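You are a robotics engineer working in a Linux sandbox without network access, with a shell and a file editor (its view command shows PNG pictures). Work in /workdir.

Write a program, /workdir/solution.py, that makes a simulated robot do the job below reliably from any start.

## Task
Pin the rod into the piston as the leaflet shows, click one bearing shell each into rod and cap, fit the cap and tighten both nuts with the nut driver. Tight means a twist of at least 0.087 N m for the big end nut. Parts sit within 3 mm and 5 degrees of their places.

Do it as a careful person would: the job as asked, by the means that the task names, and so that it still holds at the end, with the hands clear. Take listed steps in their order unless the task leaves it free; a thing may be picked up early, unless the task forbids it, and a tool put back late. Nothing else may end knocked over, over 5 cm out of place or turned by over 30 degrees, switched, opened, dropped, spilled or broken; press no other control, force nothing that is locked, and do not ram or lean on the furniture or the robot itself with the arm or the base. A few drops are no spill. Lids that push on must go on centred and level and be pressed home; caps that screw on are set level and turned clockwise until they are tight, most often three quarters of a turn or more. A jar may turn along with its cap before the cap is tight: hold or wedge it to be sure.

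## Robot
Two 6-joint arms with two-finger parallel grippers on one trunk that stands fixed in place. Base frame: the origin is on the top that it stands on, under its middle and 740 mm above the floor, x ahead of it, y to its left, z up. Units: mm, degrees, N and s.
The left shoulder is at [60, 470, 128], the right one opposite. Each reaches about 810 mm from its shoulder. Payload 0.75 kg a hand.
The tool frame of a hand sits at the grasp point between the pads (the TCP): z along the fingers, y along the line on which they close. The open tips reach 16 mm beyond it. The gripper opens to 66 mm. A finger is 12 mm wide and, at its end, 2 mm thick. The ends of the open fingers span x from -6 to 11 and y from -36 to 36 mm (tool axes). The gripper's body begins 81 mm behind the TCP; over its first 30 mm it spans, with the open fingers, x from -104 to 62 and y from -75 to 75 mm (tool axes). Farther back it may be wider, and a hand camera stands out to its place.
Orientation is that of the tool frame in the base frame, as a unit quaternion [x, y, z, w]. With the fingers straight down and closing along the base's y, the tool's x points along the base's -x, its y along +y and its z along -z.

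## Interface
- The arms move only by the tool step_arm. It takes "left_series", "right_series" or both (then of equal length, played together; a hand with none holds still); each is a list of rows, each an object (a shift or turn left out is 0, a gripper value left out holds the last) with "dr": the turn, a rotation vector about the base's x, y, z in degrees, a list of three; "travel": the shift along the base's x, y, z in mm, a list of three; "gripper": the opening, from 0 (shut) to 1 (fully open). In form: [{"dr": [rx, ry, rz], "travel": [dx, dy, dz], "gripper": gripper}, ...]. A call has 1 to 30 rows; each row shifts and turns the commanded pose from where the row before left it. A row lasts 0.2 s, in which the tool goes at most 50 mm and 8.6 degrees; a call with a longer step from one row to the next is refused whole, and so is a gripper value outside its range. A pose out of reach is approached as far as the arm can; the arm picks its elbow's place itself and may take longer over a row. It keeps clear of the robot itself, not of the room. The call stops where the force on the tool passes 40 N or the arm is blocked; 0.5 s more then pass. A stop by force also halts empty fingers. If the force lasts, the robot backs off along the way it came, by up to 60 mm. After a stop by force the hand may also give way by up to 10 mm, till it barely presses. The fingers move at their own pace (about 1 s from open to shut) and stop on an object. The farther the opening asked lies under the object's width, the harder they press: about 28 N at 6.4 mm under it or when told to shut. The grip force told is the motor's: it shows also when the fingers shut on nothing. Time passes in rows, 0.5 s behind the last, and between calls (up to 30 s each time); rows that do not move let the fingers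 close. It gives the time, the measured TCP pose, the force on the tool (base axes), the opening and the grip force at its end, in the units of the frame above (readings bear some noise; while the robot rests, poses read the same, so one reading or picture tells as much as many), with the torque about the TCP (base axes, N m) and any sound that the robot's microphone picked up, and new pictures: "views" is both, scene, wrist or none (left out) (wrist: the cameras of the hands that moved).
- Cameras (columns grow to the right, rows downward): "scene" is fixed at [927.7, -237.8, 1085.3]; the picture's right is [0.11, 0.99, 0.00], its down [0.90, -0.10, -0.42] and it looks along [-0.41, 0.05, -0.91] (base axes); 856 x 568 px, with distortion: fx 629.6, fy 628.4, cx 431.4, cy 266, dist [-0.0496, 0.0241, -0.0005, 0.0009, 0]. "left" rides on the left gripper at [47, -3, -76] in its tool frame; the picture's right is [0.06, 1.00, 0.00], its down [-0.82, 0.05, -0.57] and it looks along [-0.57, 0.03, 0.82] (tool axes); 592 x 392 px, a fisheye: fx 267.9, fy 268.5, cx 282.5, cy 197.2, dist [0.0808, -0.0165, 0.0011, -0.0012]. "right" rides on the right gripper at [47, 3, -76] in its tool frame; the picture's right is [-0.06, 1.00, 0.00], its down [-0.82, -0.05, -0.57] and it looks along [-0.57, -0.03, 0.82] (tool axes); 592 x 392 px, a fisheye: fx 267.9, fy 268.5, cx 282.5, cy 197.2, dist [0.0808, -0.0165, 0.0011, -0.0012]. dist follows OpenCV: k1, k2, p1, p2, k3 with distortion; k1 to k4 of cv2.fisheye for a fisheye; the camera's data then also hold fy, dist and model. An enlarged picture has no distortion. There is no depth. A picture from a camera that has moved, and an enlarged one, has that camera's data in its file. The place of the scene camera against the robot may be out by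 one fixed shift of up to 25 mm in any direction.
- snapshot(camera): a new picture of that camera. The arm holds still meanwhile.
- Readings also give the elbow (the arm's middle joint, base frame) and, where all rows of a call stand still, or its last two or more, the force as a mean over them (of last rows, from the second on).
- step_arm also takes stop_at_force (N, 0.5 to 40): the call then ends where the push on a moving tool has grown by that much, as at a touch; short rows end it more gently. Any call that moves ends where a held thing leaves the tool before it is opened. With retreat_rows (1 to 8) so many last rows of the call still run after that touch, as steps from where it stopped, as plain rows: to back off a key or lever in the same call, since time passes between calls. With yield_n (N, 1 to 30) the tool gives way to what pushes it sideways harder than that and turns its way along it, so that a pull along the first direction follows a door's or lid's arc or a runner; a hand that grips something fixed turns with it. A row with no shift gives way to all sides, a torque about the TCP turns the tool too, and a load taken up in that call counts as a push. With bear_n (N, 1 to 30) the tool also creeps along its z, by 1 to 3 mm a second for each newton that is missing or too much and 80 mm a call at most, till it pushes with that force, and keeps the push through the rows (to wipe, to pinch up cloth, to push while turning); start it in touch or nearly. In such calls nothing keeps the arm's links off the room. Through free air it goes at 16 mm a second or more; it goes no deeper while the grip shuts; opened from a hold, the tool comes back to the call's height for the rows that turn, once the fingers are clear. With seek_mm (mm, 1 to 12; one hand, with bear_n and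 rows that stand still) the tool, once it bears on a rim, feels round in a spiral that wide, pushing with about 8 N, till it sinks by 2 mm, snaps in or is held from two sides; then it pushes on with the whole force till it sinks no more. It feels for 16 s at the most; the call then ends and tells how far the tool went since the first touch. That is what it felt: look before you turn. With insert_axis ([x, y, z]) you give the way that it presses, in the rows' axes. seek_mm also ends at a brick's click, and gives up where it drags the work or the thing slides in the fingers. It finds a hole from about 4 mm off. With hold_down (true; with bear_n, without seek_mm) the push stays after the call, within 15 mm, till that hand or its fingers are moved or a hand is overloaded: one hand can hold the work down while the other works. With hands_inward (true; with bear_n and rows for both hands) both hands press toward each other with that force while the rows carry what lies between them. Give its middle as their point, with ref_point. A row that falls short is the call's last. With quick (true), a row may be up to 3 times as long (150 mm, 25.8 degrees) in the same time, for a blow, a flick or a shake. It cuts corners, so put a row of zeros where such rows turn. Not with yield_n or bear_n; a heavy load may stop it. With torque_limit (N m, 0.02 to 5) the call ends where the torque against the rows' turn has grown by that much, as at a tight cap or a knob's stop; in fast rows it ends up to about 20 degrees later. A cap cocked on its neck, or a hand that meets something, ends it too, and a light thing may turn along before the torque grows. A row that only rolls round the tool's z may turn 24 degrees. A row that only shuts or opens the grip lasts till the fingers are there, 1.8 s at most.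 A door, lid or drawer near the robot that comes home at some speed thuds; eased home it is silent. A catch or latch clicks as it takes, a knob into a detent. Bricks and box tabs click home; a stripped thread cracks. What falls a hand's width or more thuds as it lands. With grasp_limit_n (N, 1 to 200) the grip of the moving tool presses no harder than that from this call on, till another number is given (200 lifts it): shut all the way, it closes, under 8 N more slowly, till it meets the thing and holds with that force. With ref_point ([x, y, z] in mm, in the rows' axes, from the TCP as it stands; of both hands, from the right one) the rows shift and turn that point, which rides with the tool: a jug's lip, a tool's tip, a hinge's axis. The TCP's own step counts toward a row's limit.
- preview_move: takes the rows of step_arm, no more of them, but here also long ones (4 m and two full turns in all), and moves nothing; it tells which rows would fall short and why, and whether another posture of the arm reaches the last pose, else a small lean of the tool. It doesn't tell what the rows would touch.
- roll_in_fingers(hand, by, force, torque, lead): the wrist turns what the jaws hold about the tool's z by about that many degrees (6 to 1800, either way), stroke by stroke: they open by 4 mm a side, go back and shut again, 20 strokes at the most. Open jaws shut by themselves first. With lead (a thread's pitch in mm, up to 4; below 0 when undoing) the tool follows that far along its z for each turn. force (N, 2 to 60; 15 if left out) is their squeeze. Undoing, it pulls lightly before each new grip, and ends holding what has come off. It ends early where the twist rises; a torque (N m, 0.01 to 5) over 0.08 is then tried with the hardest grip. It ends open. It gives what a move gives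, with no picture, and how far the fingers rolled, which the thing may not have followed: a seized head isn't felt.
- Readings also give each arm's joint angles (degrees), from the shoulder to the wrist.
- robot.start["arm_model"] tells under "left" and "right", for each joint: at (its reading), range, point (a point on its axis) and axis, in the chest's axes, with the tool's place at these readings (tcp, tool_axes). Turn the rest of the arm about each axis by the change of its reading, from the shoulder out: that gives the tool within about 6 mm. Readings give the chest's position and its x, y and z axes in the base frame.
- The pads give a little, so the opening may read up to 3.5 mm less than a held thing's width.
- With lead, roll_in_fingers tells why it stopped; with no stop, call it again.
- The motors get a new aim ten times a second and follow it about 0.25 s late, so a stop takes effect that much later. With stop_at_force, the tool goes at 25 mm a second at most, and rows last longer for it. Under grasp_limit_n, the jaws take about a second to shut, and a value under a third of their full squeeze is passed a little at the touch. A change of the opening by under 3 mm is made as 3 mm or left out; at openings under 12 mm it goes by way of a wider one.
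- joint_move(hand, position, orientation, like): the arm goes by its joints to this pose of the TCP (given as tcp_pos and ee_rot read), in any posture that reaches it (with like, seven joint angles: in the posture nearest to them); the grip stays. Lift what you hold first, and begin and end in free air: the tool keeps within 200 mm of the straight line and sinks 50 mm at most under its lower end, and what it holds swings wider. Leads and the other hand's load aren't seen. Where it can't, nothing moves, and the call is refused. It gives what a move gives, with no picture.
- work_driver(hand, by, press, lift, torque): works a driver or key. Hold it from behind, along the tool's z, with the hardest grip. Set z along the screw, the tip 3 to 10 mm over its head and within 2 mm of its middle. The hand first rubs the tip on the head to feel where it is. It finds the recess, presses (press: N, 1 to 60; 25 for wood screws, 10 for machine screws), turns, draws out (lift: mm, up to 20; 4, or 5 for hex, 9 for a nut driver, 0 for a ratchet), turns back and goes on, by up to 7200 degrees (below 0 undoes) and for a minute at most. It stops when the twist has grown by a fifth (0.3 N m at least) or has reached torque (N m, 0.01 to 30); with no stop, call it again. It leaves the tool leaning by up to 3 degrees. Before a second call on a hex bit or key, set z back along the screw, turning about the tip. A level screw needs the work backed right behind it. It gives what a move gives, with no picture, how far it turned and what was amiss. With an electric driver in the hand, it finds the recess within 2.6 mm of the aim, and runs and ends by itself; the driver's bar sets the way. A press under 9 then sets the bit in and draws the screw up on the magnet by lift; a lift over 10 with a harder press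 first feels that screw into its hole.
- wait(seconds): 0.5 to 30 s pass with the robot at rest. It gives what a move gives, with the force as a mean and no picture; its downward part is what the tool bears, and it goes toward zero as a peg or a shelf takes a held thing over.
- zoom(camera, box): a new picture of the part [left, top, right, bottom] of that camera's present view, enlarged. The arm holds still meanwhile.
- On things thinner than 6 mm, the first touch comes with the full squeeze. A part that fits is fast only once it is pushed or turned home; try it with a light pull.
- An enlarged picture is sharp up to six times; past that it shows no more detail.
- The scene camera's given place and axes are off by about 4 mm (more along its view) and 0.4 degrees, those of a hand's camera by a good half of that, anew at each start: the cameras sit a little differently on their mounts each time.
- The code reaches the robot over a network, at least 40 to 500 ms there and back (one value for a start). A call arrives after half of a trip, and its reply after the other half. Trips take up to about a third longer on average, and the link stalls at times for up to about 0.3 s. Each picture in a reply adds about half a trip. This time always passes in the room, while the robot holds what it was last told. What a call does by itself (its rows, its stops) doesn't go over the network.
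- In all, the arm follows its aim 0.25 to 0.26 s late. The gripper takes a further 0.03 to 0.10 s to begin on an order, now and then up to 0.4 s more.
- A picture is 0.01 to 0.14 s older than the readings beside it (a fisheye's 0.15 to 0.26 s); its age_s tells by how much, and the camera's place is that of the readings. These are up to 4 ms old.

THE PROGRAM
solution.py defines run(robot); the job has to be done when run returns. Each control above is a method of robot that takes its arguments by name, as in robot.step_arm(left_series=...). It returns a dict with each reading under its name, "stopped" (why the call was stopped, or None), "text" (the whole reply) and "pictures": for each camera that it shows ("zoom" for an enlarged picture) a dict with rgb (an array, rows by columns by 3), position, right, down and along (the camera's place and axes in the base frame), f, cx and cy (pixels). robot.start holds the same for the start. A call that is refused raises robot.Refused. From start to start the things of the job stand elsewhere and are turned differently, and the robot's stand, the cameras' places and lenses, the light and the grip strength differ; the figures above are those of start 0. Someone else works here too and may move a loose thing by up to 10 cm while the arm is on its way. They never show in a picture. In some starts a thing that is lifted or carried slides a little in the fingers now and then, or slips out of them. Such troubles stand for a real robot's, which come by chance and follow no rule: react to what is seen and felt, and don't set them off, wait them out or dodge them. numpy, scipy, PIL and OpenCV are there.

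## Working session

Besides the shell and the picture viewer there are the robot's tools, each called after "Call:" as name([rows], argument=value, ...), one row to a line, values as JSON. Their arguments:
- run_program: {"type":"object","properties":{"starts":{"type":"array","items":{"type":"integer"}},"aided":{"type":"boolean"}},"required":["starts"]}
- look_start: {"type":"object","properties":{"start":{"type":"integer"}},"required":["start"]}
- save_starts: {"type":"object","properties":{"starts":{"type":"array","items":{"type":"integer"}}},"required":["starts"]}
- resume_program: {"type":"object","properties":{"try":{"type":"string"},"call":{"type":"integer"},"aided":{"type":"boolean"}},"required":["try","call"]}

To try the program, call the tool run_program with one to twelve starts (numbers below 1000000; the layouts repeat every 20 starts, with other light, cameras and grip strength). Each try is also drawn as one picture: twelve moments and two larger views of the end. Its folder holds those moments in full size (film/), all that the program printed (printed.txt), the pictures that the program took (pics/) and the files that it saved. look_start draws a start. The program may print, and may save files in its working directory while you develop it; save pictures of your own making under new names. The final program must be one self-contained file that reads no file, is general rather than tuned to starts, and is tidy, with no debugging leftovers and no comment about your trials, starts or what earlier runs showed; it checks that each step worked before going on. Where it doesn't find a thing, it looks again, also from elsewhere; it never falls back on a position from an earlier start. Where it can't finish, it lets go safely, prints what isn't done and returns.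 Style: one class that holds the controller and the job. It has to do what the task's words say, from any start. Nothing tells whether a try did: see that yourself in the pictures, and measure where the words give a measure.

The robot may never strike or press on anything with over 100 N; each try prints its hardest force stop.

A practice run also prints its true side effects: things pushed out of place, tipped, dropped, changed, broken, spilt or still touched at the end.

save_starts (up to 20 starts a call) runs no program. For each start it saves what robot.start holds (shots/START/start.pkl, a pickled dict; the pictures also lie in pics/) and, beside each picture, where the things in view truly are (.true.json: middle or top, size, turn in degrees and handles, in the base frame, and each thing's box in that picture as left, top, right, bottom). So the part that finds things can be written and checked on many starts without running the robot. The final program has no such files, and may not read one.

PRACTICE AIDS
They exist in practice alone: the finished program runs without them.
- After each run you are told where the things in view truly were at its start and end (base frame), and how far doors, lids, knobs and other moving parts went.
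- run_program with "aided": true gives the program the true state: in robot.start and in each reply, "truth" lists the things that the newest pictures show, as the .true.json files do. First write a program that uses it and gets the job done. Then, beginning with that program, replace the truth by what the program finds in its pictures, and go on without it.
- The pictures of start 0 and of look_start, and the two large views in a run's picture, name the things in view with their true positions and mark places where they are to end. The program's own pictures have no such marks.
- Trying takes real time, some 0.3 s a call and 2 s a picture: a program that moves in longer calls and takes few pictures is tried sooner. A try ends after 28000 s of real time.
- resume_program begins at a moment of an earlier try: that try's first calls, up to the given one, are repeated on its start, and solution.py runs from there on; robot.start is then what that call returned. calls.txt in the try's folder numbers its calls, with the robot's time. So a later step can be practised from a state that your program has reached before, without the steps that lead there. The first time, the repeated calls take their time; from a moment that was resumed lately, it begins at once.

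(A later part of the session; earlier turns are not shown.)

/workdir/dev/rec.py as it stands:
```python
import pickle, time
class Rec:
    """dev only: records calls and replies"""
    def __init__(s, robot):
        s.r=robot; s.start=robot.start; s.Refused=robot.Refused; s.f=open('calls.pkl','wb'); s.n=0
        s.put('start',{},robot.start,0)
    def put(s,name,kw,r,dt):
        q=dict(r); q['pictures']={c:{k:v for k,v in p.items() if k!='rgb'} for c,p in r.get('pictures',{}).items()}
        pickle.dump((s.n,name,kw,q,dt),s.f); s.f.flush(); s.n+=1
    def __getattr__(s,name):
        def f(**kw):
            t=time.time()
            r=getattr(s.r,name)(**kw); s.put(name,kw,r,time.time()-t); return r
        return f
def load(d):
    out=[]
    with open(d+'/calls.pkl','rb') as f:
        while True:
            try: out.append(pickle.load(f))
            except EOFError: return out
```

```bash
cd /workdir && cat src/e_job.py
```

```text
# ---------------------------------------------------------------- the job

PARTS = ("piston", "rod", "pin", "cap", "shell 1", "shell 2", "driver", "nut 1", "nut 2")
HOME_DOUBTS = {"piston": spread((0.3, 0.3, 0.1), (0.1, 0.1, 1)), "rod": spread((0.7, 0.7, 0.2), (0.4, 0.4, 1.5)),
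               "pin": spread((1.5, 0.2, 0.2), (0.01, 0.2, 0.2)), "cap": spread((0.8, 0.8, 0.2), (1, 0.3, 1.5)),
               "shell 1": spread((0.8, 0.2, 0.2), (2, 1, 1)), "shell 2": spread((0.8, 0.2, 0.2), (2, 1, 1)),
               "driver": spread((0.5, 0.5, 0.1), (0.7, 0.7, 5))}
ARM_DOUBTS = {"base": spread((15, 15, 3), (0.4, 0.4, 1)), "joints": spread((1, 0.6, 0.6), (3.5, 2.2, 3.5)),
              "rest": spread(0.4, (0.17, 0.17, 0.3)), "camera": spread(2.2, 0.2)}
PARKING = {"left": np.array([-25.0, -20, 90, 0, 100, 0]), "right": np.array([25.0, -20, 90, 0, 100, 0])}
LEAST_MOVES = np.array([0.12, 0.15, 0.25, 0.45, 0.3, 0.45])
FINGERTIPS = np.array([PAD + [0, 8, 0], PAD - [0, 8, 0], PAD - 15 * Z])


class Unfinished(Exception):
    """A step could not be done."""


def hand_poses(point, tilt, heading, roll=0, depth=5):
    """Poses of the tool whose pads have the point so deep between them, for each tilt from straight down."""
    out = spin(2, heading) @ spin(1, 180 - np.asarray(tilt, float)) @ spin(2, roll) @ pose(depth * Z - PAD)
    out[..., :3, 3] += point
    return out


def grips(width, gap, points, tilts, headings, rolls=(0, 180), depth=3):
    """Ways to hold a thing, in its own frame: how wide it is there, how far to open and the poses of the tool."""
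    return Record(width=width, gap=gap, depth=depth, poses=np.array(
        [hand_poses(*choice, depth) for choice in itertools.product(points, tilts, headings, rolls)]))


def clash(first, first_poses, second, second_poses):
    """How much each pair of grips on one thing gets in each other's way."""
    boxes = obstacles([(np.eye(4), hand_boxes(first.gap))])
    relative = np.linalg.inv(first_poses)[:, None] @ second_poses
    return short_of(clearance(relative, hand_body(second.gap), boxes, 6), 6, 1.5).reshape(len(first_poses), -1)


def backed(T, distance):
    """The pose of a tool that has backed away along its fingers."""
    return T @ pose(-distance * Z)


def short_of(have, want, scale):
    return (np.maximum(want - have, 0) / scale) ** 2


class PistonJob:
    """Drives the two arms and builds the piston and rod."""

    def __init__(self, robot):
        self.robot = robot
        self.lenses = robot.start["pictures"]
        self.models = {"board": board_model(), "leaflet": leaflet_model(), "piston": piston_model(), "rod": rod_model(),
                       "pin": pin_model(), "cap": cap_model(), "shell 1": shell_model(), "shell 2": shell_model(),
                       "driver": driver_model(), "nut 1": nut_model(), "nut 2": nut_model()}
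        self.things = {name: Record(pose=pose(place), parent=None, shape=self.models[name].shape)
                       for name, place in {"board": (0, 0, 0), **HOMES}.items()}
        doubts = {**dict.fromkeys((*PARTS, "scene camera"), spread(1, 1)), **HOME_DOUBTS,
                  **{f"{side} {key}": doubt for side in SIDES for key, doubt in ARM_DOUBTS.items()}}
        self.slots = {name: slice(6 * k, 6 * k + 6) for k, name in enumerate(doubts)}
        self.doubt = block_diag(*doubts.values())
        self.arms = {}
        for side in SIDES:
            posture = read_posture(robot.start, side)
            self.arms[side] = Record(posture=posture, command=tool_pose(side, posture - sag(posture)), base=np.eye(4),
                                     offsets=np.zeros(6), rest=np.zeros(6), bias=np.zeros(6), play=np.zeros(6))
            self.things[side] = Record(pose=np.eye(4), parent=None, shape=None)
            self.things[side + " camera"] = Record(pose=CAMERA_MOUNTS[side], parent=side, shape=None)
        self.take_in(robot.start)

    # ------------------------------------------------------------ what is known, and how well

    def take_in(self, reply):
        for side, arm in self.arms.items():
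            self.note_posture(side, read_posture(reply, side))
            arm.gap, arm.force = reply[side + "_finger_gap"], np.array(reply[side + "_ft_force"])
            self.things[side].shape = hand_shape(round(arm.gap))
        self.looked = False
        return reply

    def note_posture(self, side, posture):
        """What the arm's model leaves unexplained is forgotten as the arm moves on."""
        arm, slot = self.arms[side], self.slots[side + " rest"]
        kept = np.exp(-norm((posture - arm.posture) * LEVERS) / 200)
        self.doubt[slot] *= kept
        self.doubt[:, slot] *= kept
        self.doubt[slot, slot] += (1 - kept ** 2) * ARM_DOUBTS["rest"]
        arm.posture, arm.rest = posture, arm.rest * kept
        self.things[side].pose = self.true_pose(side, posture)

    def true_pose(self, side, posture):
        arm = self.arms[side]
        return arm.base @ tool_pose(side, posture + arm.offsets) @ pose(*arm.rest.reshape(2, 3))

    def posture(self, side, T):
        """The readings at which the tool truly has this pose."""
        arm = self.arms[side]
        return posture_for(side, inv(arm.base) @ T @ inv(pose(*arm.rest.reshape(2, 3)))) - arm.offsets

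    def where(self, name):
        return world_pose(self.things, name)

    def holder(self, name):
        """The hand that carries a thing, or None."""
        return next((side for side in SIDES if side in lineage(self.things, name)), None)

    def twist_rows(self, name):
        """How the twist of a thing or a tool depends on all that is in doubt."""
        rows = np.zeros((6, len(self.doubt)))
        if name in SIDES:
            posture = self.arms[name].posture + self.arms[name].offsets
            rows[:, self.slots[name + " base"]] = carried(tool_pose(name, posture))
            rows[:, self.slots[name + " joints"]] = jacobian(name, posture)
            name += " rest"
        rows[:, self.slots[name]] = np.eye(6)
        return rows

    def learn(self, free, result):
        """Takes in what a fit found out about the free things."""
        rows = np.concatenate([self.twist_rows(name) for name in free])
        prior = rows @ self.doubt @ rows.T
        gain = np.linalg.solve(prior, rows @ self.doubt).T
        self.doubt = self.doubt - gain @ (prior - result.covariance) @ gain.T
        self.doubt = (self.doubt + self.doubt.T) / 2
        step = {name: (gain @ result.twists)[slot] for name, slot in self.slots.items()}
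        for name in set(step) & set(self.things):
            self.things[name].pose = self.things[name].pose @ pose(*step[name].reshape(2, 3))
        for side, arm in self.arms.items():
            arm.base = arm.base @ pose(*step[side + " base"].reshape(2, 3))
            arm.offsets, arm.rest = arm.offsets + step[side + " joints"], arm.rest + step[side + " rest"]
            self.things[side].pose = self.true_pose(side, arm.posture)

    def put(self, name, T, doubt, parent=None):
        """Notes that a thing has this pose on its parent, or in the world."""
        self.things[name] = Record(pose=T, parent=parent, shape=self.models[name].shape if name in self.models else None)
        slot = self.slots[name]
        self.doubt[slot], self.doubt[:, slot] = 0, 0
        self.doubt[slot, slot] = doubt

    def unsettle(self, name, doubt):
        """Notes that a thing may have shifted."""
        self.doubt[self.slots[name], self.slots[name]] += doubt

    # ------------------------------------------------------------ looking

    def survey(self):
        """Finds the board and the leaflet with the scene camera."""
        picture = straightened(self.robot.snapshot(camera="scene")["pictures"]["scene"])
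        camera, views = camera_pose(picture), [Record(picture=picture, carrier="scene camera", mount=np.eye(4))]
        things = {name: thing for name, thing in self.things.items() if name in self.models}
        found = []
        for board, _ in search_plane(picture, camera, things["board"].shape, np.eye(4), np.arange(280, 700, 10),
                                     np.arange(-240, 241, 10), np.arange(-75, 76, 3), 3, 4):
            things["scene camera"] = Record(pose=inv(board) @ camera, parent=None, shape=None)
            C = carried(things["scene camera"].pose)
            found.append(fit(views, things, ["scene camera"], C @ spread(12, (0.4, 0.4, 2)) @ C.T + spread(1, 0.3), set(things)))
        best = max(found, key=lambda result: result.score)
        self.put("scene camera", best.poses["scene camera"], 4 * best.covariance)
        things["scene camera"] = self.things["scene camera"]
        board = camera @ inv(things["scene camera"].pose)
        for side, arm in self.arms.items():
            arm.base = inv(pose(board[:3, 3] * [1, 1, 0], turn_of(board) * Z))
            self.things[side].pose = self.true_pose(side, arm.posture)
        found, C, shape = [], carried(LEAFLET_LEAN), self.models["leaflet"].shape
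        for T, _ in search_plane(picture, things["scene camera"].pose, shape, LEAFLET_LEAN, np.arange(-460, -200, 8),
                                 np.arange(-260, 261, 8), np.arange(-30, 31, 2), 2, 6):
            things["leaflet"] = Record(pose=T, parent=None, shape=shape)
            found.append(fit(views, things, ["leaflet"], C @ spread((6, 6, 0.5), (0.1, 0.1, 1.5)) @ C.T, {"leaflet"}))
        self.things["leaflet"] = Record(pose=max(found, key=lambda result: result.score).poses["leaflet"],
                                        parent=None, shape=shape)

    def find_mount(self, side, picture):
        """Learns from the hand's own fingers where its camera sits."""
        camera = side + " camera"
        things = {side: Record(pose=np.eye(4), parent=None, shape=finger_lines(self.arms[side].gap)),
                  camera: self.things[camera]}
        slot = self.slots[camera]
        result = fit([Record(picture=picture, carrier=camera, mount=np.eye(4))], things, [camera],
                     self.doubt[slot, slot], {side}, tries=100)
        if result.match[side][0] > 0.7:
            self.learn([camera], result)
            self.unsettle(camera, spread(0.12, 0.02))

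    def view(self, camera, points=None):
        """A new picture of a camera, enlarged on these points of the world."""
        lens = self.lenses[camera]
        if points is None:
            picture = self.robot.snapshot(camera=camera)["pictures"][camera]
        else:
            size = np.array(lens["rgb"].shape[1::-1])
            pixels = project(lens, apply(inv(self.where(camera + " camera")), points)).clip(0, size)
            half = np.maximum(np.ptp(pixels, axis=0).max() / 2 + 6, size / 12 if camera == "scene" else 55)
            half = np.minimum(half, size / 2 if camera == "scene" else 170)
            middle = ((pixels.min(0) + pixels.max(0)) / 2).clip(half, size - half)
            box = np.r_[middle - half, middle + half].round().astype(int).tolist()
            picture = self.robot.zoom(camera=camera, box=box)["pictures"]["zoom"]
        return Record(picture=picture, carrier=camera + " camera", mount=np.eye(4))

    def corners(self, name):
        return apply(self.where(name), box_points(self.models[name].boxes, 999))

    def recognise(self, views, names, marks=("board",), least=0.6):
        """Fits the named things, and the cameras to the marks; learns from it if they all show as they should."""
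        seen = [*names, *(view.carrier for view in views)]
        free = list(dict.fromkeys(link for name in seen for link in lineage(self.things, name)))
        for name in names:
            self.unsettle(name, spread(0.06, 0.06))
        rows = np.concatenate([self.twist_rows(name) for name in free])
        prior, best = rows @ self.doubt @ rows.T, None
        for seed in range(6):
            result = fit(views, self.things, free, prior, {*names, *marks}, seed)
            best = result if best is None or result.score > best.score else best
            met = np.array([best.match.get(name, (0, 0)) for name in names or marks])
            share = met[:, 0].min() if names else met[:, 1].sum() / max(sum(met[:, 1] / met[:, 0].clip(0.01)), 1)
            if share > least + 0.15:
                break
        self.last_fit = best
        if share > least:
            self.learn(free, best)
        return share > least

    def look(self, cameras, names, points=None, **options):
        """Takes enlarged pictures of the named things and learns where they are; tells whether they were there."""
        if self.looked:
            self.take_in(self.robot.wait(seconds=0.5))
        self.looked = True
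        points = np.concatenate([self.corners(name) for name in names]) if points is None else points
        return self.recognise([self.view(camera, points) for camera in cameras], names, **options)

    # ------------------------------------------------------------ moving

    def play(self, side, commands, gap=None, **options):
        """Sends commanded postures as rows; returns the last reply, early if a call was stopped."""
        arm, rows = self.arms[side], []
        for T in tool_pose(side, np.array(commands)):
            travel, turn = T[:3, 3] - arm.command[:3, 3], turn_of(T @ inv(arm.command))
            count = int(max(norm(travel) / 48, norm(turn) / 8.3)) + 1
            travel, turn = np.round(travel / count, 1), np.round(turn / count, 2)
            still = norm(travel) < 0.15 and norm(turn) < 0.025
            rows += [{} if still else {"travel": travel.tolist(), "dr": turn.tolist()} for _ in range(count)]
            if not still:
                arm.command = pose(arm.command[:3, 3] + count * travel, turn_of(pose(turn=count * turn) @ arm.command))
        if gap is not None:
            rows[0]["gripper"] = float(np.clip(gap / 66, 0, 1))
        for part in np.array_split(rows, -(-len(rows) // 30)):
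            reply = self.take_in(self.robot.step_arm(**{side + "_series": list(part)}, **options))
            if reply["stopped"]:
                arm.command = tool_pose(side, arm.posture)
                break
        return reply

    def commands(self, side, way):
        """The commands that bring the joints to these postures in turn, in spite of their sag and friction."""
        arm = self.arms[side]
        heading = np.sign(np.diff(np.r_[[arm.posture], way], axis=0))
        return way - sag(way) + arm.bias + heading * (slack(way) + arm.play)

    def adapt(self, side, aim, moves, gain):
        """Learns about sag and friction from how near a move through free air came to its aim."""
        arm = self.arms[side]
        miss = (aim - arm.posture).clip(-1.5, 1.5) * (np.abs(moves) > 0.8 * LEAST_MOVES)
        arm.bias = arm.bias + 0.75 * gain * miss
        arm.play = (arm.play + 0.25 * gain * miss * np.sign(moves)).clip(-0.4 * slack(aim), 0.6 * slack(aim))

    def follow(self, side, corners, step, **options):
        """Goes through these postures at about step mm a row, easing in and out."""
        corners = np.array([self.arms[side].posture, *corners])
        lengths = np.r_[0, np.cumsum(np.linalg.norm(np.diff(corners, axis=0) * LEVERS, axis=1))]
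        share = np.linspace(0, 1, int(lengths[-1] / step * 1.3) + 2)[1:]
        share = share - 0.12 * np.sin(2 * np.pi * share)
        way = np.array([np.interp(share * lengths[-1], lengths, joint) for joint in corners.T]).T
        return self.play(side, self.commands(side, way), **options)

    def command(self, side, posture):
        """Gives the joints a new command close to the last; this is more exact than rows are."""
        arm, T = self.arms[side], tool_pose(side, posture)
        if joint_room(posture) > 0:
            try:
                like = np.insert(posture * JOINT_SIGNS[side], 2, 0).tolist()
                reply = self.take_in(self.robot.joint_move(hand=side, position=T[:3, 3].tolist(), like=like,
                                                           orientation=Rotation.from_matrix(T[:3, :3]).as_quat().tolist()))
                arm.command = tool_pose(side, arm.posture) if reply["stopped"] else T
                return reply
            except self.robot.Refused:
                pass
        return self.play(side, np.linspace(posture_for(side, arm.command), posture, 3)[1:], yield_n=30)

    def move(self, side, goal, gain=0.0):
        """A short, straight move of the tool to a pose; with a gain, it is through free air and is learnt from."""
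        aim = self.posture(side, goal)
        moves = aim - self.arms[side].posture
        reply = self.command(side, self.commands(side, aim[None])[0])
        self.adapt(side, aim, moves, gain * (not reply["stopped"]))
        return reply

    def relax(self, side):
        """Lets the arm rest where it is, with no push on anything and no creep."""
        arm = self.arms[side]
        self.command(side, arm.posture - sag(arm.posture) + arm.bias)

    def miss(self, side, goal, points):
        """How far these points of the tool are, in the world, from where they are at the goal."""
        return apply(self.things[side].pose, points) - apply(goal, points)

    def settle(self, side, goal, way, tolerance=0.5, points=FINGERTIPS, tries=5):
        """Comes to a pose along a way, again and again till the points lie close to their places across that way."""
        arm, way = self.arms[side], unit(way)
        for attempt in range(tries):
            aim = self.posture(side, goal)
            moves = aim - self.posture(side, pose(-3 * way) @ goal)
            moves = np.where(moves < 0, -1, 1) * np.maximum(np.abs(moves), LEAST_MOVES)
            if attempt or (goal - self.things[side].pose)[:3, 3] @ way < 5:
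                self.move(side, self.true_pose(side, aim - moves))
            self.move(side, goal, gain=0.8 if attempt < 2 else 0.5)
            miss = self.miss(side, goal, points)
            miss = np.linalg.norm(miss - 0.6 * np.outer(miss @ way, way), axis=1).max()
            if miss < tolerance * (1 + 0.12 * attempt):
                break
        return miss

    def fingers(self, side, gap, force=200):
        """Opens or shuts the fingers; returns their gap."""
        self.take_in(self.robot.step_arm(**{side + "_series": [{"gripper": float(np.clip(gap / 66, 0, 1))}]},
                                         grasp_limit_n=force))
        return self.arms[side].gap

    # ------------------------------------------------------------ keeping clear

    def surroundings(self, side, without=()):
        """The boxes that this arm has to keep out of."""
        other, base = OTHER[side], self.arms[side].base
        placed = [(self.where(name), self.models[name].boxes) for name in self.things if name in self.models
                  and self.holder(name) != side and not set(without) & set(lineage(self.things, name))]
        placed += [(base, ROOM_BOXES), (base @ pose(SHOULDERS[other]), FOOT_BOXES)]
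        if other not in without:
            arm = self.arms[other]
            placed += [(arm.base @ T, boxes) for T, boxes in zip(links(other, arm.posture + arm.offsets), ARM_BOXES)]
            placed.append((self.things[other].pose, hand_boxes(arm.gap)))
        return obstacles(placed)

    def travel(self, side, goal, gap=None, margin=20, **options):
        """Goes to a pose or a posture through free air."""
        arm, boxes = self.arms[side], self.surroundings(side)
        bodies = [(np.eye(4), hand_body(round(width))) for width in {arm.gap, arm.gap if gap is None else gap}]
        bodies += [(inv(self.things[side].pose) @ self.where(name), bundled(box_points(self.models[name].boxes, 9), 0.0))
                   for name in PARTS if name in self.things and self.holder(name) == side]

        def room(postures):
            tools = self.true_pose(side, postures)
            return np.min([arm_clearance(side, postures + arm.offsets, arm.base, boxes, margin + 1)]
                          + [clearance(tools @ T, body, boxes, margin + 1) for T, body in bodies], 0)

        goal = goal if goal.ndim == 1 else self.posture(side, goal)
        path = plan_path(arm.posture, goal, room, margin) or plan_path(arm.posture, goal, room, margin / 3)
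        if path is None:
            raise Unfinished(f"there is no free way for the {side} arm")
        if self.follow(side, path[1:], 45, gap=gap, **options)["stopped"]:
            raise Unfinished(f"the {side} arm met something on its way")

    def park(self, side):
        if norm(self.arms[side].posture - PARKING[side]) > 5:
            self.travel(side, PARKING[side], margin=30)

    def strain(self, side, poses, gap, without=(), limit=60):
        """How awkward each pose of the tool is: near the end of a joint's range, or near something."""
        arm, boxes = self.arms[side], self.surroundings(side, (OTHER[side], *without))
        postures = self.posture(side, poses)
        room = joint_room(postures)
        cost = short_of(room, 9, 5) + short_of(room, 1, 0.15)
        near = cost < limit
        if near.any():
            cost[near] += short_of(clearance(poses[near], hand_body(gap), boxes, 3), 3, 0.8)
            near = cost < limit
        if near.any():
            cost[near] += short_of(arm_clearance(side, postures[near] + arm.offsets, arm.base, boxes, 18), 18, 6)
        return cost

    def calibrate(self, side):
        """Learns how the arm's readings are off, from a few views of the board."""
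        arm, dice = self.arms[side], np.random.default_rng(1)
        for distance, swing, roll in ((230, 0, 0), (200, 35, 30), (170, -35, -30), (150, 0, 0)):
            spot = np.array([-20, 60 if side == "left" else -60, 70])
            out = spot - apply(arm.base, SHOULDERS[side])
            heading = np.degrees(np.arctan2(out[1], out[0])) + swing + dice.normal(0, 12, 200)
            poses = hand_poses(spot, dice.uniform(15, 60, 200), heading, roll) @ pose((distance / 3, 0, -distance))
            cost = self.strain(side, poses, 66) + short_of(clearance(poses, hand_body(66), self.surroundings(side), 45), 45, 8)
            self.travel(side, poses[cost.argmin()], margin=35)
            self.recognise([self.view(side)], (), ("board", *HOMES))
```

```bash
cd /workdir && cat src/f_steps.py dev/dv.py dev/x3.py
```

```text
    # ------------------------------------------------------------ taking and handing on

    def grip_costs(self, side, name, grip, places, lift):
        """How awkward each grip is with the thing at each of the places, with the way to it and the lift off it."""
        own = obstacles([(np.eye(4), self.models[name].boxes)])
        poses = (np.array(places)[:, None] @ grip.poses).reshape(-1, 4, 4)
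        cost = np.tile(short_of(clearance(grip.poses, hand_body(grip.gap), own, 2), 2, 0.6), len(places))
        for T, gap, weight in ((poses, grip.gap, 1), (backed(poses, 40), grip.gap, 0.5), (pose(lift) @ poses, grip.width, 0.5)):
            near = cost < 60
            cost[near] += weight * self.strain(side, T[near], round(gap), [name])
            cost[~near] += 20
        return cost.reshape(len(places), -1)

    def grasp(self, side, name, grip, T, force=200):
        """Comes up to a thing, looks at it and shuts the fingers on it; T is the tool's pose in the thing's frame."""
        self.travel(side, backed(self.where(name) @ T, 40), gap=grip.gap)
        if not self.look([side], [name]):
            raise Unfinished(f"the {name} is not where it was")
        self.move(side, backed(self.where(name) @ T, 16), gain=0.8)
        self.look([side], [name])
        goal = self.where(name) @ T
        self.settle(side, goal, goal[:3, 2], 0.8)
        if abs(self.fingers(side, 0, force) - grip.width + 1.5) > 2.8:
            raise Unfinished(f"the fingers missed the {name}")
        pads = pose(PAD - grip.depth * Z)
        slip = twist_of(inv(goal @ pads) @ self.things[side].pose @ pads) * [1, 0, 1, 0.5, 1, 0]
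        held = inv(T @ pads @ pose(*slip.reshape(2, 3)) @ inv(pads))
        self.put(name, held, np.zeros((6, 6)), side)
        self.loosened(name, grip.depth)

    def loosened(self, name, depth, scale=1.0):
        """Notes that a held thing may have shifted between the pads."""
        C = carried(inv(pose(PAD - depth * Z)) @ self.things[name].pose)
        self.unsettle(name, C @ spread((0.7, 0.2, 0.7), (1.2, 2.5, 0.8)) @ C.T * scale ** 2)

    def let_go(self, side, name, gap, doubt):
        """Opens the fingers and backs away from a thing."""
        if self.holder(name) == side:
            self.put(name, self.where(name), doubt)
        self.fingers(side, gap)
        self.move(side, backed(self.things[side].pose, 35), gain=0.5)

    def tool_for(self, name, T):
        """The pose of the tool that brings a held thing to this pose."""
        return T @ inv(self.where(name)) @ self.things[self.holder(name)].pose

    def hand_over(self, name, first, grip, costs, lean):
        """Passes a thing to the other hand, in the air; the thing leans by no more than about so many degrees."""
        giver, dice = self.holder(name), np.random.default_rng(0)
        taker, held = OTHER[giver], inv(self.things[name].pose)
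        costs = costs + clash(first, held[None], grip, grip.poses)[0]
        best = None
        for k in np.argsort(costs)[:4]:
            places = (spin(2, dice.uniform(0, 360, 1500)) @ spin(1, dice.uniform(0, lean, 1500))
                      @ spin(2, dice.uniform(0, 360, 1500)))
            places[:, :3, 3] = dice.uniform((330, -120, 260), (520, 120, 430), (1500, 3))
            places = self.arms[giver].base @ places
            ends = [(giver, places @ held), (taker, places @ grip.poses[k]), (taker, backed(places @ grip.poses[k], 40))]
            cost = sum(short_of(joint_room(self.posture(side, T)), 25, 10) for side, T in ends)
            cost += np.linalg.norm((self.posture(giver, ends[0][1]) - self.arms[giver].posture) * LEVERS, axis=1) / 700
            good = np.argsort(cost)[:40]
            cost = costs[k] + cost[good] + sum(self.strain(side, T[good], 66, [name]) for side, T in ends)
            if best is None or cost.min() < best[0]:
                best = cost.min(), k, places[good[cost.argmin()]]
        _, k, place = best
        self.travel(giver, place @ held, margin=25)
        self.relax(giver)
        self.grasp(taker, name, grip, grip.poses[k])
        self.let_go(giver, name, first.gap, None)
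        self.park(giver)
        return k

    def fetch(self, name, grip, places, lift, relay=None, lean=10):
        """Gets a thing into a hand that can bring it to one of the places, if need be by way of the other hand.

        Returns that hand and that place.
        """
        here = [self.where(name)]
        placing = {side: self.grip_costs(side, name, grip, places, lift) for side in SIDES}
        choices = []
        for side in SIDES:
            cost = self.grip_costs(side, name, grip, here, lift)[0] + placing[side].min(0)
            choices.append((cost.min(), side, grip, cost.argmin()))
            if relay is not None:
                taking, giving = self.grip_costs(side, name, relay, here, lift)[0], placing[OTHER[side]].min(0)
                i, j = np.argsort(taking)[:16], np.argsort(giving)[:24]
                cost = (taking[i, None] + giving[j] + clash(relay, relay.poses[i], grip, grip.poses[j])).min(1)
                choices.append((cost.min() + 5, side, relay, i[cost.argmin()]))
        self.choices = choices
        cost, side, first, k = min(choices, key=lambda choice: choice[0])
        self.park(OTHER[side])
        self.grasp(side, name, first, first.poses[k])
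        for share in (0.4, 0.6):
            self.move(side, pose(share * np.array(lift)) @ self.things[side].pose, gain=0.8 * (share > 0.5))
        self.look([side], [name])
        if first is relay:
            side = OTHER[side]
            k = self.hand_over(name, first, grip, placing[side].min(0), lean)
            self.look([side], [name])
        return side, places[placing[side][:, k].argmin()]

    # ------------------------------------------------------------ the steps of the leaflet

    def set_rod(self):
        """Stands the rod in the piston, its small end between the bosses."""
        shank = grips(21.5, 30, [(0, 0, z) for z in (-56, -63, -70)], range(45, 86, 5), (0, 180))
        ring = grips(20, 32, [(0, 0, -33)], range(0, 61, 5), (90, -90), depth=4)
        seat = self.where("piston") @ pose((PIN_HEIGHT + ROD_LENGTH) * Z)
        side, seat = self.fetch("rod", shank, [seat, seat @ spin(2, 180)], 42 * Z, ring)
        self.travel(side, self.tool_for("rod", pose(44 * Z) @ seat))
        return side, seat
"""dev wrapper: logging, checkpoints, overlays"""
import pickle, time, os, glob
from tools import *
from rec import Rec
import core
np.set_printoptions(precision=2,suppress=True,linewidth=200)
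class Dev(PistonJob):
    overlays=True
    def log(s,*a):
        with open('log.txt','a') as f: print(f'[{s.robot.n-1} t{getattr(s,"t",0):.0f}]',*a,file=f)
    def take_in(s,r):
        s.t=r['t']; s.reply=r
        if r.get('stopped'): s.log('STOP',r['stopped'])
        return super().take_in(r)
    def recognise(s,views,names,marks=('board',),**o):
        before={n:s.things[n].pose for n in s.things}; t=time.process_time()
        ok=super().recognise(views,names,marks,**o); f=s.last_fit
        s.log('look',[v.carrier for v in views],'ok' if ok else 'FAIL',{n:(round(a,2),b) for n,(a,b) in f.match.items()},f'{time.process_time()-t:.1f}s')
        for k,n in enumerate(f.poses):
            if n!='scene camera' and np.abs(f.twists[6*k:6*k+6]).max()>0.25: s.log('     ',n,f.twists[6*k:6*k+6])
        if s.overlays:
            th={n:Record(**vars(t)) for n,t in s.things.items()}
            for n in f.poses: th[n].pose=f.poses[n]
            for v in views:
                order=[*names,*marks]; order+=[n for n in th if th[n].shape is not None and n not in order]
                B=[(th[n].shape if n in (*names,*marks) else blind(th[n].shape),world_pose(th,n)) for n in order]
                im=np.concatenate([v.picture['rgb'],overlay(v.picture,world_pose(th,v.carrier),B,1,6)],1)
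                Image.fromarray(im).save(f'look_{s.robot.n-1:04d}_{v.carrier.split()[0]}.jpg',quality=88)
        return ok
    def settle(s,side,goal,*a,**o):
        n=s.robot.n; m=super().settle(side,goal,*a,**o); s.log('settle',side,f'{m:.2f} in {s.robot.n-n}'); return m
    def fingers(s,side,gap,*a,**o):
        g=super().fingers(side,gap,*a,**o); s.log('fingers',side,gap,'->',g,'force',s.reply[side+'_gripper_force']); return g
    def adapt(s,side,aim,moves,gain):
        a=s.arms[side]
        with open('moves.pkl','ab') as f: pickle.dump(dict(n=s.robot.n-1,side=side,aim=aim,moves=moves,gain=gain,cmd=posture_for(side,a.command),q=a.posture,held=[n for n in PARTS if n in s.things and s.holder(n)==side]),f)
        super().adapt(side,aim,moves,gain)
    def save(s,tag):
        d={k:v for k,v in vars(s).items() if k not in('robot','reply','models','last_fit','choices')}
        pickle.dump(d,open(f'ck_{tag}.pkl','wb')); print('checkpoint',tag,'call',s.robot.n-1,f't {s.t:.0f}'); s.log('checkpoint',tag)
    def off(s,side,goal): return twist_of(inv(goal)@s.things[side].pose)
    def shot(s,camera,points=None,tag=''):
        v=s.view(camera,points); Image.fromarray(v.picture['rgb']).save(f'shot_{s.robot.n-1:04d}_{camera}{tag}.jpg',quality=90); return v
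def begin(robot,ck=None):
    robot=Rec(robot); J=Dev(robot)
    if ck:
        d=pickle.load(open(ck,'rb')); vars(J).update(d)
        robot.n=int([l for l in open(os.path.dirname(ck)+'/log.txt') if 'checkpoint '+os.path.basename(ck)[3:-4] in l][0][1:].split()[0])+1
        for n in J.things:
            if n in J.models: J.things[n].shape=J.models[n].shape
    return J
from dv import *
def run(robot):
    J=begin(robot); J.survey()
    for side in SIDES: J.find_mount(side,robot.start['pictures'][side])
    for side in SIDES: J.park(side)
    for side in SIDES:
        J.calibrate(side); a=J.arms[side]; J.log(side,'offsets',a.offsets,'base',twist_of(inv(a.base)),'cam',J.things[side+' camera'].pose[:3,3])
        J.park(side)
    J.save('cal')
    try:
        side,seat=J.set_rod(); J.look([side,'scene'],['rod','piston']); J.save('hover')
    finally: J.log([(round(c[0],1),c[1],c[2].width,c[3]) for c in J.choices])
```

```bash
cd /workdir && cat src/c_fit.py src/d_arm.py; cat dev/tools.py dev/rec.py
```

```text
# ---------------------------------------------------------------- fitting things to pictures
# Things form a tree: each has a pose in the frame of its parent (None is the world) and a shape. A view
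# is a picture with the name of what carries its camera and the camera's pose on that.

def lineage(things, name):
    return [] if name is None else [name] + lineage(things, things[name].parent)


def world_pose(things, name):
    return functools.reduce(np.matmul, [things[n].pose for n in lineage(things, name)[::-1]], np.eye(4))


def spread(shift, turn):
    """A covariance from the doubts in mm and in degrees, each one number or three."""
    return np.diag(np.r_[np.broadcast_to(shift, 3), np.broadcast_to(turn, 3)].astype(float) ** 2)


def carried(T):
    """The matrix that turns a small twist in a frame into the same move, told in the frame T of it."""
    R = T[:3, :3].T
    out = np.kron(np.eye(2), R)
    out[:3, 3:] = R @ np.cross(np.eye(3), T[:3, 3]).T * np.pi / 180
    return out


def edge_rows(views, things, free, used, spacing):
    """For each view, the model edges that it should show and how they move with the free things."""
    names = [name for name in things if things[name].shape is not None]
    places = {name: world_pose(things, name) for name in things}
    out = []
    for view in views:
        camera = places[view.carrier] @ view.mount
        bodies = [(things[n].shape if n in used else blind(things[n].shape), places[n]) for n in names]
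        rows = []
        for name, index in zip(names, visible_edges(view.picture, camera, bodies, spacing)):
            if not len(index):
                continue
            shape, L = things[name].shape, inv(camera) @ places[name]
            pixels, normals = edge_pixels(view.picture, L, shape, index)
            local, points = apply(L, shape.points[index]), apply(places[name], shape.points[index])
            slope = np.stack([((project(view.picture, local + 0.01 * e) - pixels) * normals).sum(1) * 100
                              for e in camera[:3, :3]], 1)
            J = [np.zeros((len(index), 0))]
            for mover in free:
                sign = (mover in lineage(things, name)) - (mover in lineage(things, view.carrier))
                R, arm = places[mover][:3, :3], points - places[mover][:3, 3]
                J += [sign * slope @ R, sign * np.cross(arm, slope) @ R * np.pi / 180]
            rows.append((pixels, normals, np.concatenate(J, 1), np.full(len(index), name, object)))
        if rows:
            out.append((view.picture, *map(np.concatenate, zip(*rows))))
    return out


def edge_evidence(rows, reach):
    """The edges found near the model's: offsets, how good each is, the Jacobian and the owners."""
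    found = [edge_candidates(picture, pixels, normals, reach, 3 + reach // 8) for picture, pixels, normals, _, _ in rows]
    offsets, strength = map(np.concatenate, zip(*found))
    quality = np.minimum(strength / 3.5, 1) ** 2 * (strength / np.maximum(strength.max(1, keepdims=True), 1e-6)) ** 0.3
    return offsets, quality, np.concatenate([r[3] for r in rows]), np.concatenate([r[4] for r in rows])


def settle_on_edges(offsets, quality, J, starts, widths, pull, stiffness):
    """Robust fits from several starts at once, against a prior at pull: moves, scores and precisions."""
    x, every = starts, np.arange(len(J))
    outer = (J[:, :, None] * J[:, None, :]).reshape(len(J), -1)
    offsets, quality = offsets.astype(np.float32), quality.astype(np.float32)
    for share in (0.5, 0.3, 0.2, 0.12, 0.07, 0.03, 0, 0):
        scale = np.maximum(share * widths, 1.1).astype(np.float32)
        miss = (offsets - (x @ J.T).astype(np.float32)[:, :, None]) / scale[:, None]
        weight = quality / (1 + miss * miss) ** 2
        chosen = weight.argmax(2)
        weight = weight.max(2)
        trust = weight / (3 * scale ** 2)
        precision = (trust @ outer).reshape(len(x), J.shape[1], -1) + stiffness
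        x = np.linalg.solve(precision, ((trust * offsets[every, chosen]) @ J + stiffness @ pull)[..., None])[..., 0]
    return x, weight.sum(1) / 2 - ((x - pull) @ stiffness * (x - pull)).sum(1) / 2, precision


def fit(views, things, free, prior, used, seed=0, tries=40):
    """Fits the free things to the pictures' edges; prior is the covariance of their twists, each in its own frame.

    Only the edges of the used things count, and a seed above 0 begins at a random place. Returns the poses, their
    twists and covariance, a score and, for each used thing, the share and the number of edge points that met an edge.
    """
    stiffness, doubt, dice = np.linalg.inv(prior), prior, np.random.default_rng(seed)
    expected = {name: things[name].pose for name in free}
    things = {name: Record(**vars(thing)) for name, thing in things.items()}
    result = Record(covariance=prior, score=0.0, match={})
    if seed:
        doubt = prior / 2
        for name, twist in zip(free, dice.multivariate_normal(np.zeros(len(prior)), prior).reshape(-1, 2, 3)):
            things[name].pose = things[name].pose @ pose(*twist)
    for _ in range(5):
        rows = edge_rows(views, things, free, used, 4.0)
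        if not rows:
            break
        J = np.concatenate([r[3] for r in rows])
        widths = np.sqrt((J @ doubt * J).sum(1))
        reach = int(np.clip(2.5 * np.percentile(widths, 80), 4, 48))
        offsets, quality, J, owners = edge_evidence(rows, reach)
        pull = np.concatenate([twist_of(inv(things[name].pose) @ expected[name]) for name in free])
        starts = dice.multivariate_normal(np.zeros(len(pull)), doubt, tries if reach > 5 else 1, check_valid="ignore")
        starts[0] = 0
        moves, scores, precisions = settle_on_edges(offsets, quality, J, starts, widths, pull, stiffness)
        best = scores.argmax()
        for k, name in enumerate(free):
            things[name].pose = things[name].pose @ pose(*moves[best, 6 * k:6 * k + 6].reshape(2, 3))
        met = ((np.abs(offsets - (J @ moves[best])[:, None]) < 1.3) & (quality > 0.25)).any(1)
        result = Record(covariance=np.linalg.inv(precisions[best]), score=float(scores[best]),
                        match={name: (float(met[owners == name].mean()), int(met[owners == name].sum()))
                               for name in set(owners)})
        if reach <= 6 and np.percentile(np.abs(J @ moves[best]), 90) < 1.5:
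            break
        doubt = 0.05 * doubt + 0.05 * np.outer(moves[best], moves[best]) + result.covariance
    result.poses = {name: things[name].pose for name in free}
    result.twists = np.concatenate([twist_of(inv(expected[name]) @ things[name].pose) for name in free])
    return result


def edge_maps(picture, tolerance):
    """For eight directions, how clearly an edge with that normal passes near each pixel."""
    tones = edge_image(picture)
    gx, gy = (cv2.Sobel(tones, cv2.CV_32F, *order) / 8 for order in ((1, 0), (0, 1)))
    xx, xy, yy = (cv2.GaussianBlur(p.mean(2), (0, 0), 1) for p in (gx * gx, gx * gy, gy * gy))
    maps = []
    for angle in np.arange(8) * np.pi / 8:
        c, s = np.float32([np.cos(angle), np.sin(angle)])
        power = np.maximum(c * c * xx + 2 * c * s * xy + s * s * yy, 0)
        edge = np.minimum(np.sqrt(power) / 6, 1) * (power / (xx + yy + 0.5)) ** 5
        edge = cv2.GaussianBlur(cv2.dilate(edge, np.ones((2 * tolerance + 1,) * 2)), (0, 0), 0.6 * tolerance + 0.3)
        edge = edge - 0.7 * cv2.blur(edge, (12 * tolerance + 13,) * 2)
        edge[[0, -1]], edge[:, [0, -1]] = 0, 0
        maps.append(edge)
    return np.array(maps)


def search_plane(picture, camera, shape, base, xs, ys, yaws, tolerance, count, points=200):
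    """The best few places for a shape that stands at pose(x, y, yaw) @ base, in a picture without distortion."""
    maps = edge_maps(picture, tolerance)
    height, width = maps.shape[1:]
    K = np.array([[picture["f"], 0, picture["cx"]], [0, picture.get("fy", picture["f"]), picture["cy"]], [0, 0, 1]])
    grid = np.stack(np.meshgrid(xs, ys, [0]), -1).reshape(-1, 3).astype(float)
    middle = grid.mean(0)
    offsets = ((grid - middle) @ camera[:3, :3] @ K.T).astype(np.float32)
    everywhere = dict(picture, rgb=np.zeros((9999, 9999, 0)), cx=5000, cy=5000)
    scores = []
    for yaw in yaws:
        T = pose(middle, (0, 0, yaw)) @ base
        index = visible_edges(everywhere, camera, [(shape, T)], 2.0 * tolerance)[0]
        index = index[::len(index) // points + 1]
        normals = edge_pixels(picture, inv(camera) @ T, shape, index)[1]
        bins = np.round(np.arctan2(normals[:, 1], normals[:, 0]) * 8 / np.pi).astype(int) % 8
        u, v, w = (apply(inv(camera) @ T, shape.points[index]) @ K.T).astype(np.float32).T[:, :, None] + offsets.T[:, None]
        w = np.maximum(w, 1)
        column, row = (u / w + 0.5).clip(0, width - 1).astype(int), (v / w + 0.5).clip(0, height - 1).astype(int)
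        scores.append(maps[bins[:, None], row, column].sum(0) / max(len(index), 1))
    scores = np.array(scores).reshape(len(yaws), len(ys), len(xs))
    peaks = np.argwhere(scores == maximum_filter(scores, 5))
    peaks = peaks[np.argsort(-scores[tuple(peaks.T)])[:count]]
    return [(pose((xs[i], ys[j], 0), (0, 0, yaws[k])) @ base, float(scores[k, j, i])) for k, j, i in peaks]


def straightened(picture):
    """The scene picture without its lens distortion."""
    K = np.array([[picture["f"], 0, picture["cx"]], [0, picture.get("fy", picture["f"]), picture["cy"]], [0, 0, 1]])
    flat = {key: value for key, value in picture.items() if key not in ("dist", "model", "tones")}
    return dict(flat, rgb=cv2.undistort(np.ascontiguousarray(picture["rgb"]), K, np.array(picture.get("dist", np.zeros(5)))))


# ---------------------------------------------------------------- the arms
# A posture is six joint angles in degrees, told as for the right arm. Functions of postures take any number of them.

SIDES = ("left", "right")
OTHER = {"left": "right", "right": "left"}
SHOULDERS = {"left": np.array([60.0, 470, 128]), "right": np.array([60.0, -470, 128])}
ELBOW, FOREARM, HAND_LENGTH = np.array([60.0, 0, 300]), 300.0, 199.7
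JOINT_RANGE = np.array([(-150, 150), (-95, 64), (33, 165), (-168, 168), (12, 112), (-168, 168)], float)
JOINT_SIGNS = {"left": np.array([-1, 1, 1, -1, 1, -1]), "right": np.ones(6)}
LEVERS = np.array([9, 9, 7, 3, 4, 2.0])
ARM_BOXES = [np.array([(-20, 20, -20, 20, 60, 280), (-25, 90, -35, 35, 270, 335)], float),
             np.array([(-25, 25, -25, 25, 0, 170), (-32, 32, -32, 32, 170, 320)], float)]
ROOM_BOXES = np.array([(-70, 70, -70, 70, 0, 900), (-300, 480, -1100, -640, 0, 320)], float)
FOOT_BOXES = np.array([(-100, 100, -100, 100, -128, -90), (-55, 55, -55, 55, -90, 45)], float)


def spin(axis, angles):
    """Poses that are turned about axis 0, 1 or 2, one for each angle."""
    c, s = np.cos(np.radians(angles)), np.sin(np.radians(angles))
    i, j = (axis + 1) % 3, (axis + 2) % 3
    out = np.zeros(np.shape(c) + (4, 4)) + np.eye(4)
    out[..., i, i], out[..., i, j], out[..., j, i], out[..., j, j] = c, -s, s, c
    return out


def links(side, posture):
    """The poses of upper arm, forearm and tool in the base frame."""
    q = np.asarray(posture, float).T
    upper = pose(SHOULDERS[side]) @ spin(2, q[0]) @ spin(1, q[1])
    fore = upper @ pose(ELBOW) @ spin(1, q[2])
    return upper, fore, fore @ pose(FOREARM * Z) @ spin(2, q[3]) @ spin(1, q[4]) @ spin(2, q[5]) @ pose(HAND_LENGTH * Z)


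def tool_pose(side, posture):
    return links(side, posture)[2]


def jacobian(side, posture):
    """The tool's twist, in its own axes, for a degree of each joint."""
    back = inv(tool_pose(side, posture))
    return np.array([twist_of(back @ T) * 100 for T in tool_pose(side, posture + 0.01 * np.eye(6))]).T


def posture_for(side, T):
    """The posture that gives the tool this pose in the base frame, with a straight elbow where it is too far."""
    x, y, z = (T[..., :3, 3] - HAND_LENGTH * T[..., :3, 2] - SHOULDERS[side]).T
    upper, offset = norm(ELBOW), np.degrees(np.arctan2(ELBOW[0], ELBOW[2]))
    bend = np.arccos(np.clip((x * x + y * y + z * z - upper ** 2 - FOREARM ** 2) / (2 * upper * FOREARM), -1, 1))
    lean = np.arctan2(np.hypot(x, y), z) - np.arctan2(FOREARM * np.sin(bend), upper + FOREARM * np.cos(bend))
    heading, lean, bend = np.degrees([np.arctan2(y, x), lean, bend])
    W = spin(1, -lean - bend) @ spin(2, -heading) @ T
    wrist = np.degrees([np.arctan2(W[..., 1, 2], W[..., 0, 2]), np.arccos(W[..., 2, 2].clip(-1, 1)),
                        np.arctan2(W[..., 2, 1], -W[..., 2, 0])])
    return np.array([heading, lean - offset, bend + offset, *wrist]).T


def joint_room(posture):
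    """How many degrees the nearest joint is from the end of its range."""
    return np.minimum(posture - JOINT_RANGE[:, 0], JOINT_RANGE[:, 1] - posture).min(-1)


def shoulder_load(posture):
    """About how many N m the arm's weight puts on the shoulder."""
    return 6.95 * np.sin(np.radians(posture[..., 1:2] + 9)) + 4.3 * np.sin(np.radians(posture[..., 1:3].sum(-1)))[..., None] + 0.5


def sag(posture):
    """How far the joints hang beyond their command."""
    return [0, 0, 0.2, 0, 0, 0] + shoulder_load(posture) * [0, 0.16, 0, 0, 0, 0]


def slack(posture):
    """How far the command has to lead each joint before friction lets it move."""
    return [0.15, 0.12, 0.42, 0.13, 0.2, 0.12] + np.abs(shoulder_load(posture)) * [0, 0.085, 0, 0, 0, 0]


def read_pose(reply, side):
    return pose(reply[side + "_tcp_pos"], Rotation.from_quat(reply[side + "_ee_rot"]).as_rotvec(degrees=True))


def read_posture(reply, side):
    """The joint readings, made finer by the reading of the tool's pose."""
    q = np.delete(np.array(reply[side + "_joint angles"], float), 2) * JOINT_SIGNS[side]
    weights = 1 / np.array([0.1, 0.1, 0.1, 0.04, 0.04, 0.04])
    miss = twist_of(inv(tool_pose(side, q)) @ read_pose(reply, side))
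    return q + np.linalg.lstsq(np.r_[jacobian(side, q) * weights[:, None], np.eye(6) / 0.04],
                               np.r_[miss * weights, np.zeros(6)], rcond=None)[0]


# ---------------------------------------------------------------- keeping clear

def box_points(boxes, step):
    """Points all over the faces of boxes."""
    out = []
    for box in boxes:
        grid = np.stack(np.meshgrid(*[np.linspace(a, b, int((b - a) / step) + 2) for a, b in box.reshape(3, 2)]), -1)
        grid = grid.reshape(-1, 3)
        out.append(grid[np.isclose(np.repeat(grid, 2, 1), box).any(1)])
    return np.concatenate(out)


def bundled(points, pads, size=16):
    """A body of points, each with a padding, sorted into small bundles that can be passed over when far."""
    groups = [np.arange(len(points))]
    while max(map(len, groups)) > size:
        group = groups.pop(int(np.argmax([len(g) for g in groups])))
        groups += np.array_split(group[np.argsort(points[group, np.ptp(points[group], axis=0).argmax()])], 2)
    index = np.array([np.resize(g, size) for g in groups])
    points, pads = points[index].astype(np.float32), np.broadcast_to(pads, len(points))[index].astype(np.float32)
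    centres = points.mean(1)
    return Record(points=points, pads=pads, centres=centres,
                  radii=(np.linalg.norm(points - centres[:, None], axis=2) + pads).max(1))


@functools.cache
def hand_body(gap):
    """The hand, padded the more the farther from the fingertips."""
    heights = np.r_[16.1, 13:-10:-3, -12:-77:-6]
    sections = np.array(FINGER_SECTIONS)[::-1]
    sections = np.array([heights] + [np.interp(heights, sections[:, 0], sections[:, k]) for k in range(1, 5)]).T
    points = [box_points([np.array([x0, x1, gap / 2 + y0, gap / 2 + y1, z, z])], 4 if z > -12 else 9)
              for z, x0, x1, y0, y1 in sections]
    points = np.unique(np.concatenate(points), axis=0)
    points = np.r_[points, points * [1, -1, 1], box_points(PALM_BOXES, 16)]
    return bundled(points, 0.045 * (PAD[2] - points[:, 2]))


ARM_BODIES = [bundled(box_points(boxes, 22), 8.0) for boxes in ARM_BOXES]


def obstacles(placed):
    """(pose, boxes) pairs as the ways into each box's own frame and its half sizes."""
    boxes = [(T, box.reshape(3, 2)) for T, some in placed for box in np.asarray(some, float).reshape(-1, 6)]
    return Record(back=np.array([inv(T @ pose(box.mean(1))) for T, box in boxes], np.float32)[:, :3],
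                  half=np.array([np.ptp(box, axis=1) / 2 for _, box in boxes], np.float32))


def box_distance(points, half):
    beyond = np.abs(points) - half
    outside = np.maximum(beyond, 0)
    inside = np.minimum(np.maximum(np.maximum(beyond[..., 0], beyond[..., 1]), beyond[..., 2]), 0)
    return np.sqrt(np.einsum("...i,...i", outside, outside)) + inside


def clearance(poses, body, boxes, far):
    """How near a body comes to the boxes at each of its poses, up to the distance far."""
    local = boxes.back @ poses.reshape(-1, 1, 4, 4).astype(np.float32)
    out = np.full(len(local), float(far))
    middle = body.centres.mean(0)
    size = (np.linalg.norm(body.centres - middle, axis=1) + body.radii).max()
    n, b = np.nonzero(box_distance(local[..., :3] @ middle + local[..., 3], boxes.half) < size + far)
    R, shift, half = local[n, b, :, :3].transpose(0, 2, 1), local[n, b, None, :, 3], boxes.half[b, None]
    k, c = np.nonzero(box_distance(body.centres @ R + shift, half) < body.radii + far)
    np.minimum.at(out, n[k], (box_distance(body.points[c] @ R[k] + shift[k], half[k]) - body.pads[c]).min(1))
    return out


OWN_FOREARM = obstacles([(np.eye(4), (-25, 25, -25, 25, 0, 215))])


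def arm_clearance(side, postures, base, boxes, far):
    """How near the links of an arm on this base come to the boxes, or its hand to them."""
    upper, fore, tool = links(side, np.atleast_2d(postures))
    return np.min([clearance(base @ upper, ARM_BODIES[0], boxes, far), clearance(base @ fore, ARM_BODIES[1], boxes, far),
                   clearance(np.linalg.solve(fore, tool), hand_body(66), OWN_FOREARM, max(far - 20, 0)) + 20], 0)


def between(a, b, step):
    """Postures from a to b, without a, about step mm apart."""
    return np.linspace(a, b, int(norm((b - a) * LEVERS) / step) + 2)[1:]


def plan_path(start, goal, room, margin):
    """Postures between which the arm can go straight and keep the margin (less near ends that have less), or None."""
    ends = np.array([start, goal])
    have = room(ends) - 0.5
    dice = np.random.default_rng(0)

    def free_part(a, b):
        way = between(a, b, 14)
        away = np.linalg.norm((way[:, None] - ends) * LEVERS, axis=2)
        good = room(way) >= np.minimum(margin, (have + 0.1 * np.maximum(away - 30, 0)).min(1))
        return way if good.all() else way[:good.argmin()]

    def free(a, b):
        way = free_part(a, b)
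        return len(way) and np.allclose(way[-1], b)

    def grow(tree, aim):
        near = min(tree, key=lambda path: norm((path[-1] - aim) * LEVERS))
        way = free_part(near[-1], aim)
        arrived = len(way) and np.allclose(way[-1], aim)
        if len(way) > 2 or arrived:
            tree.append(near + [way[-1 if arrived else -2]])
        return arrived

    trees = [[start]], [[goal]]
    path = [start, goal] if free(start, goal) else None
    for count in range(400 * (path is None)):
        tree, other = trees[count % 2], trees[1 - count % 2]
        aim = start + (goal - start) * dice.random() + dice.normal(size=6) * (40 + count) / np.sqrt(LEVERS * 3)
        aim = (aim - [0, 15, 0, 0, 0, 0]).clip(*JOINT_RANGE.T)
        grow(tree, aim)
        if len(tree) > 1 and grow(other, tree[-1][-1]):
            path = trees[0][-1] + trees[1][-1][-2::-1]
            break
    for _ in range(30 * (path is not None and len(path) > 2)):
        i, j = np.sort(dice.choice(len(path) - 1, 2, replace=False))
        a, b = (path[k] + (path[k + 1] - path[k]) * share
                for k, share in zip((i, j), dice.uniform(-0.3, 1.3, 2).clip(0, 1)))
        if free(a, b):
            path = path[:i + 1] + [a, b] + path[j + 1:]
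    return path
import json, glob, pickle, numpy as np, cv2
from PIL import Image
from core import *
def loadpic(path):
    p=json.load(open(path.replace('.png','.json')))
    p={k:(np.array(v) if isinstance(v,list) else v) for k,v in p.items()}
    p['rgb']=np.array(Image.open(path).convert('RGB')); p['name']=path
    return p
def overlay(pic,cam,bodies,scale=1,spacing=3,colors=None):
    im=pic['rgb'].copy()
    if scale!=1: im=cv2.resize(im,None,fx=scale,fy=scale,interpolation=cv2.INTER_CUBIC)
    vis=visible_edges(pic,cam,bodies,spacing)
    cols=[(0,255,0),(0,255,255),(255,0,255),(60,60,255),(255,255,0),(255,0,0)]
    for k,((s,T),ix) in enumerate(zip(bodies,vis)):
        if not len(ix): continue
        px=project(pic,apply(inv(cam)@T,s.points[ix]))
        for u in (px+0.5)*scale-0.5:
            cv2.circle(im,(int(round(u[0]*16)),int(round(u[1]*16))),12,cols[k%6] if colors is None else colors[k],-1,cv2.LINE_AA,4)
    return im
def tile(ims,out,cols=2,w=None):
    if w: ims=[cv2.resize(i,(w,int(i.shape[0]*w/i.shape[1])),interpolation=cv2.INTER_AREA) for i in ims]
    W=max(i.shape[1] for i in ims);H=max(i.shape[0] for i in ims);rows=(len(ims)+cols-1)//cols
    M=np.zeros((H*rows,W*cols,3),np.uint8)
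    for j,i in enumerate(ims): M[(j//cols)*H:(j//cols)*H+i.shape[0],(j%cols)*W:(j%cols)*W+i.shape[1]]=i
    Image.fromarray(M).save(out)
BOARD={s:pose((555,30,0)) for s in range(20)}
BOARD.update({5:pose((505,-20,0)),15:pose((505,-20,0)),9:pose((555,-20,0)),10:pose((555,-70,0)),11:pose((505,-70,0)),16:pose((371.2,-10.9,0),(0,0,45))})
from rec import load
def toolpose(r,h):
    T=np.eye(4); T[:3,:3]=Rotation.from_quat(r[h+'_ee_rot']).as_matrix(); T[:3,3]=r[h+'_tcp_pos']; return T
def runpics(d):
    """[(picture, call name, kwargs, last reply with readings)] in order"""
    files=sorted(glob.glob(d+'/pics/*.png')); out=[]; last=None; used={}
    for n,name,kw,r,dt in load(d):
        if 'left_tcp_pos' in r: last=r
        for c in r['pictures']:
            fs=[f for f in files if f.endswith('_'+c+'.png')]; i=used.get(c,0); used[c]=i+1
            p=loadpic(fs[i]); p['cam']=kw.get('camera',c); p['call']=n; out.append((p,name,kw,last))
    return out
import pickle, time
class Rec:
    """dev only: records calls and replies"""
    def __init__(s, robot):
        s.r=robot; s.start=robot.start; s.Refused=robot.Refused; s.f=open('calls.pkl','wb'); s.n=0
        s.put('start',{},robot.start,0)
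    def put(s,name,kw,r,dt):
        q=dict(r); q['pictures']={c:{k:v for k,v in p.items() if k!='rgb'} for c,p in r.get('pictures',{}).items()}
        pickle.dump((s.n,name,kw,q,dt),s.f); s.f.flush(); s.n+=1
    def __getattr__(s,name):
        def f(**kw):
            t=time.time()
            r=getattr(s.r,name)(**kw); s.put(name,kw,r,time.time()-t); return r
        return f
def load(d):
    out=[]
    with open(d+'/calls.pkl','rb') as f:
        while True:
            try: out.append(pickle.load(f))
            except EOFError: return out
```

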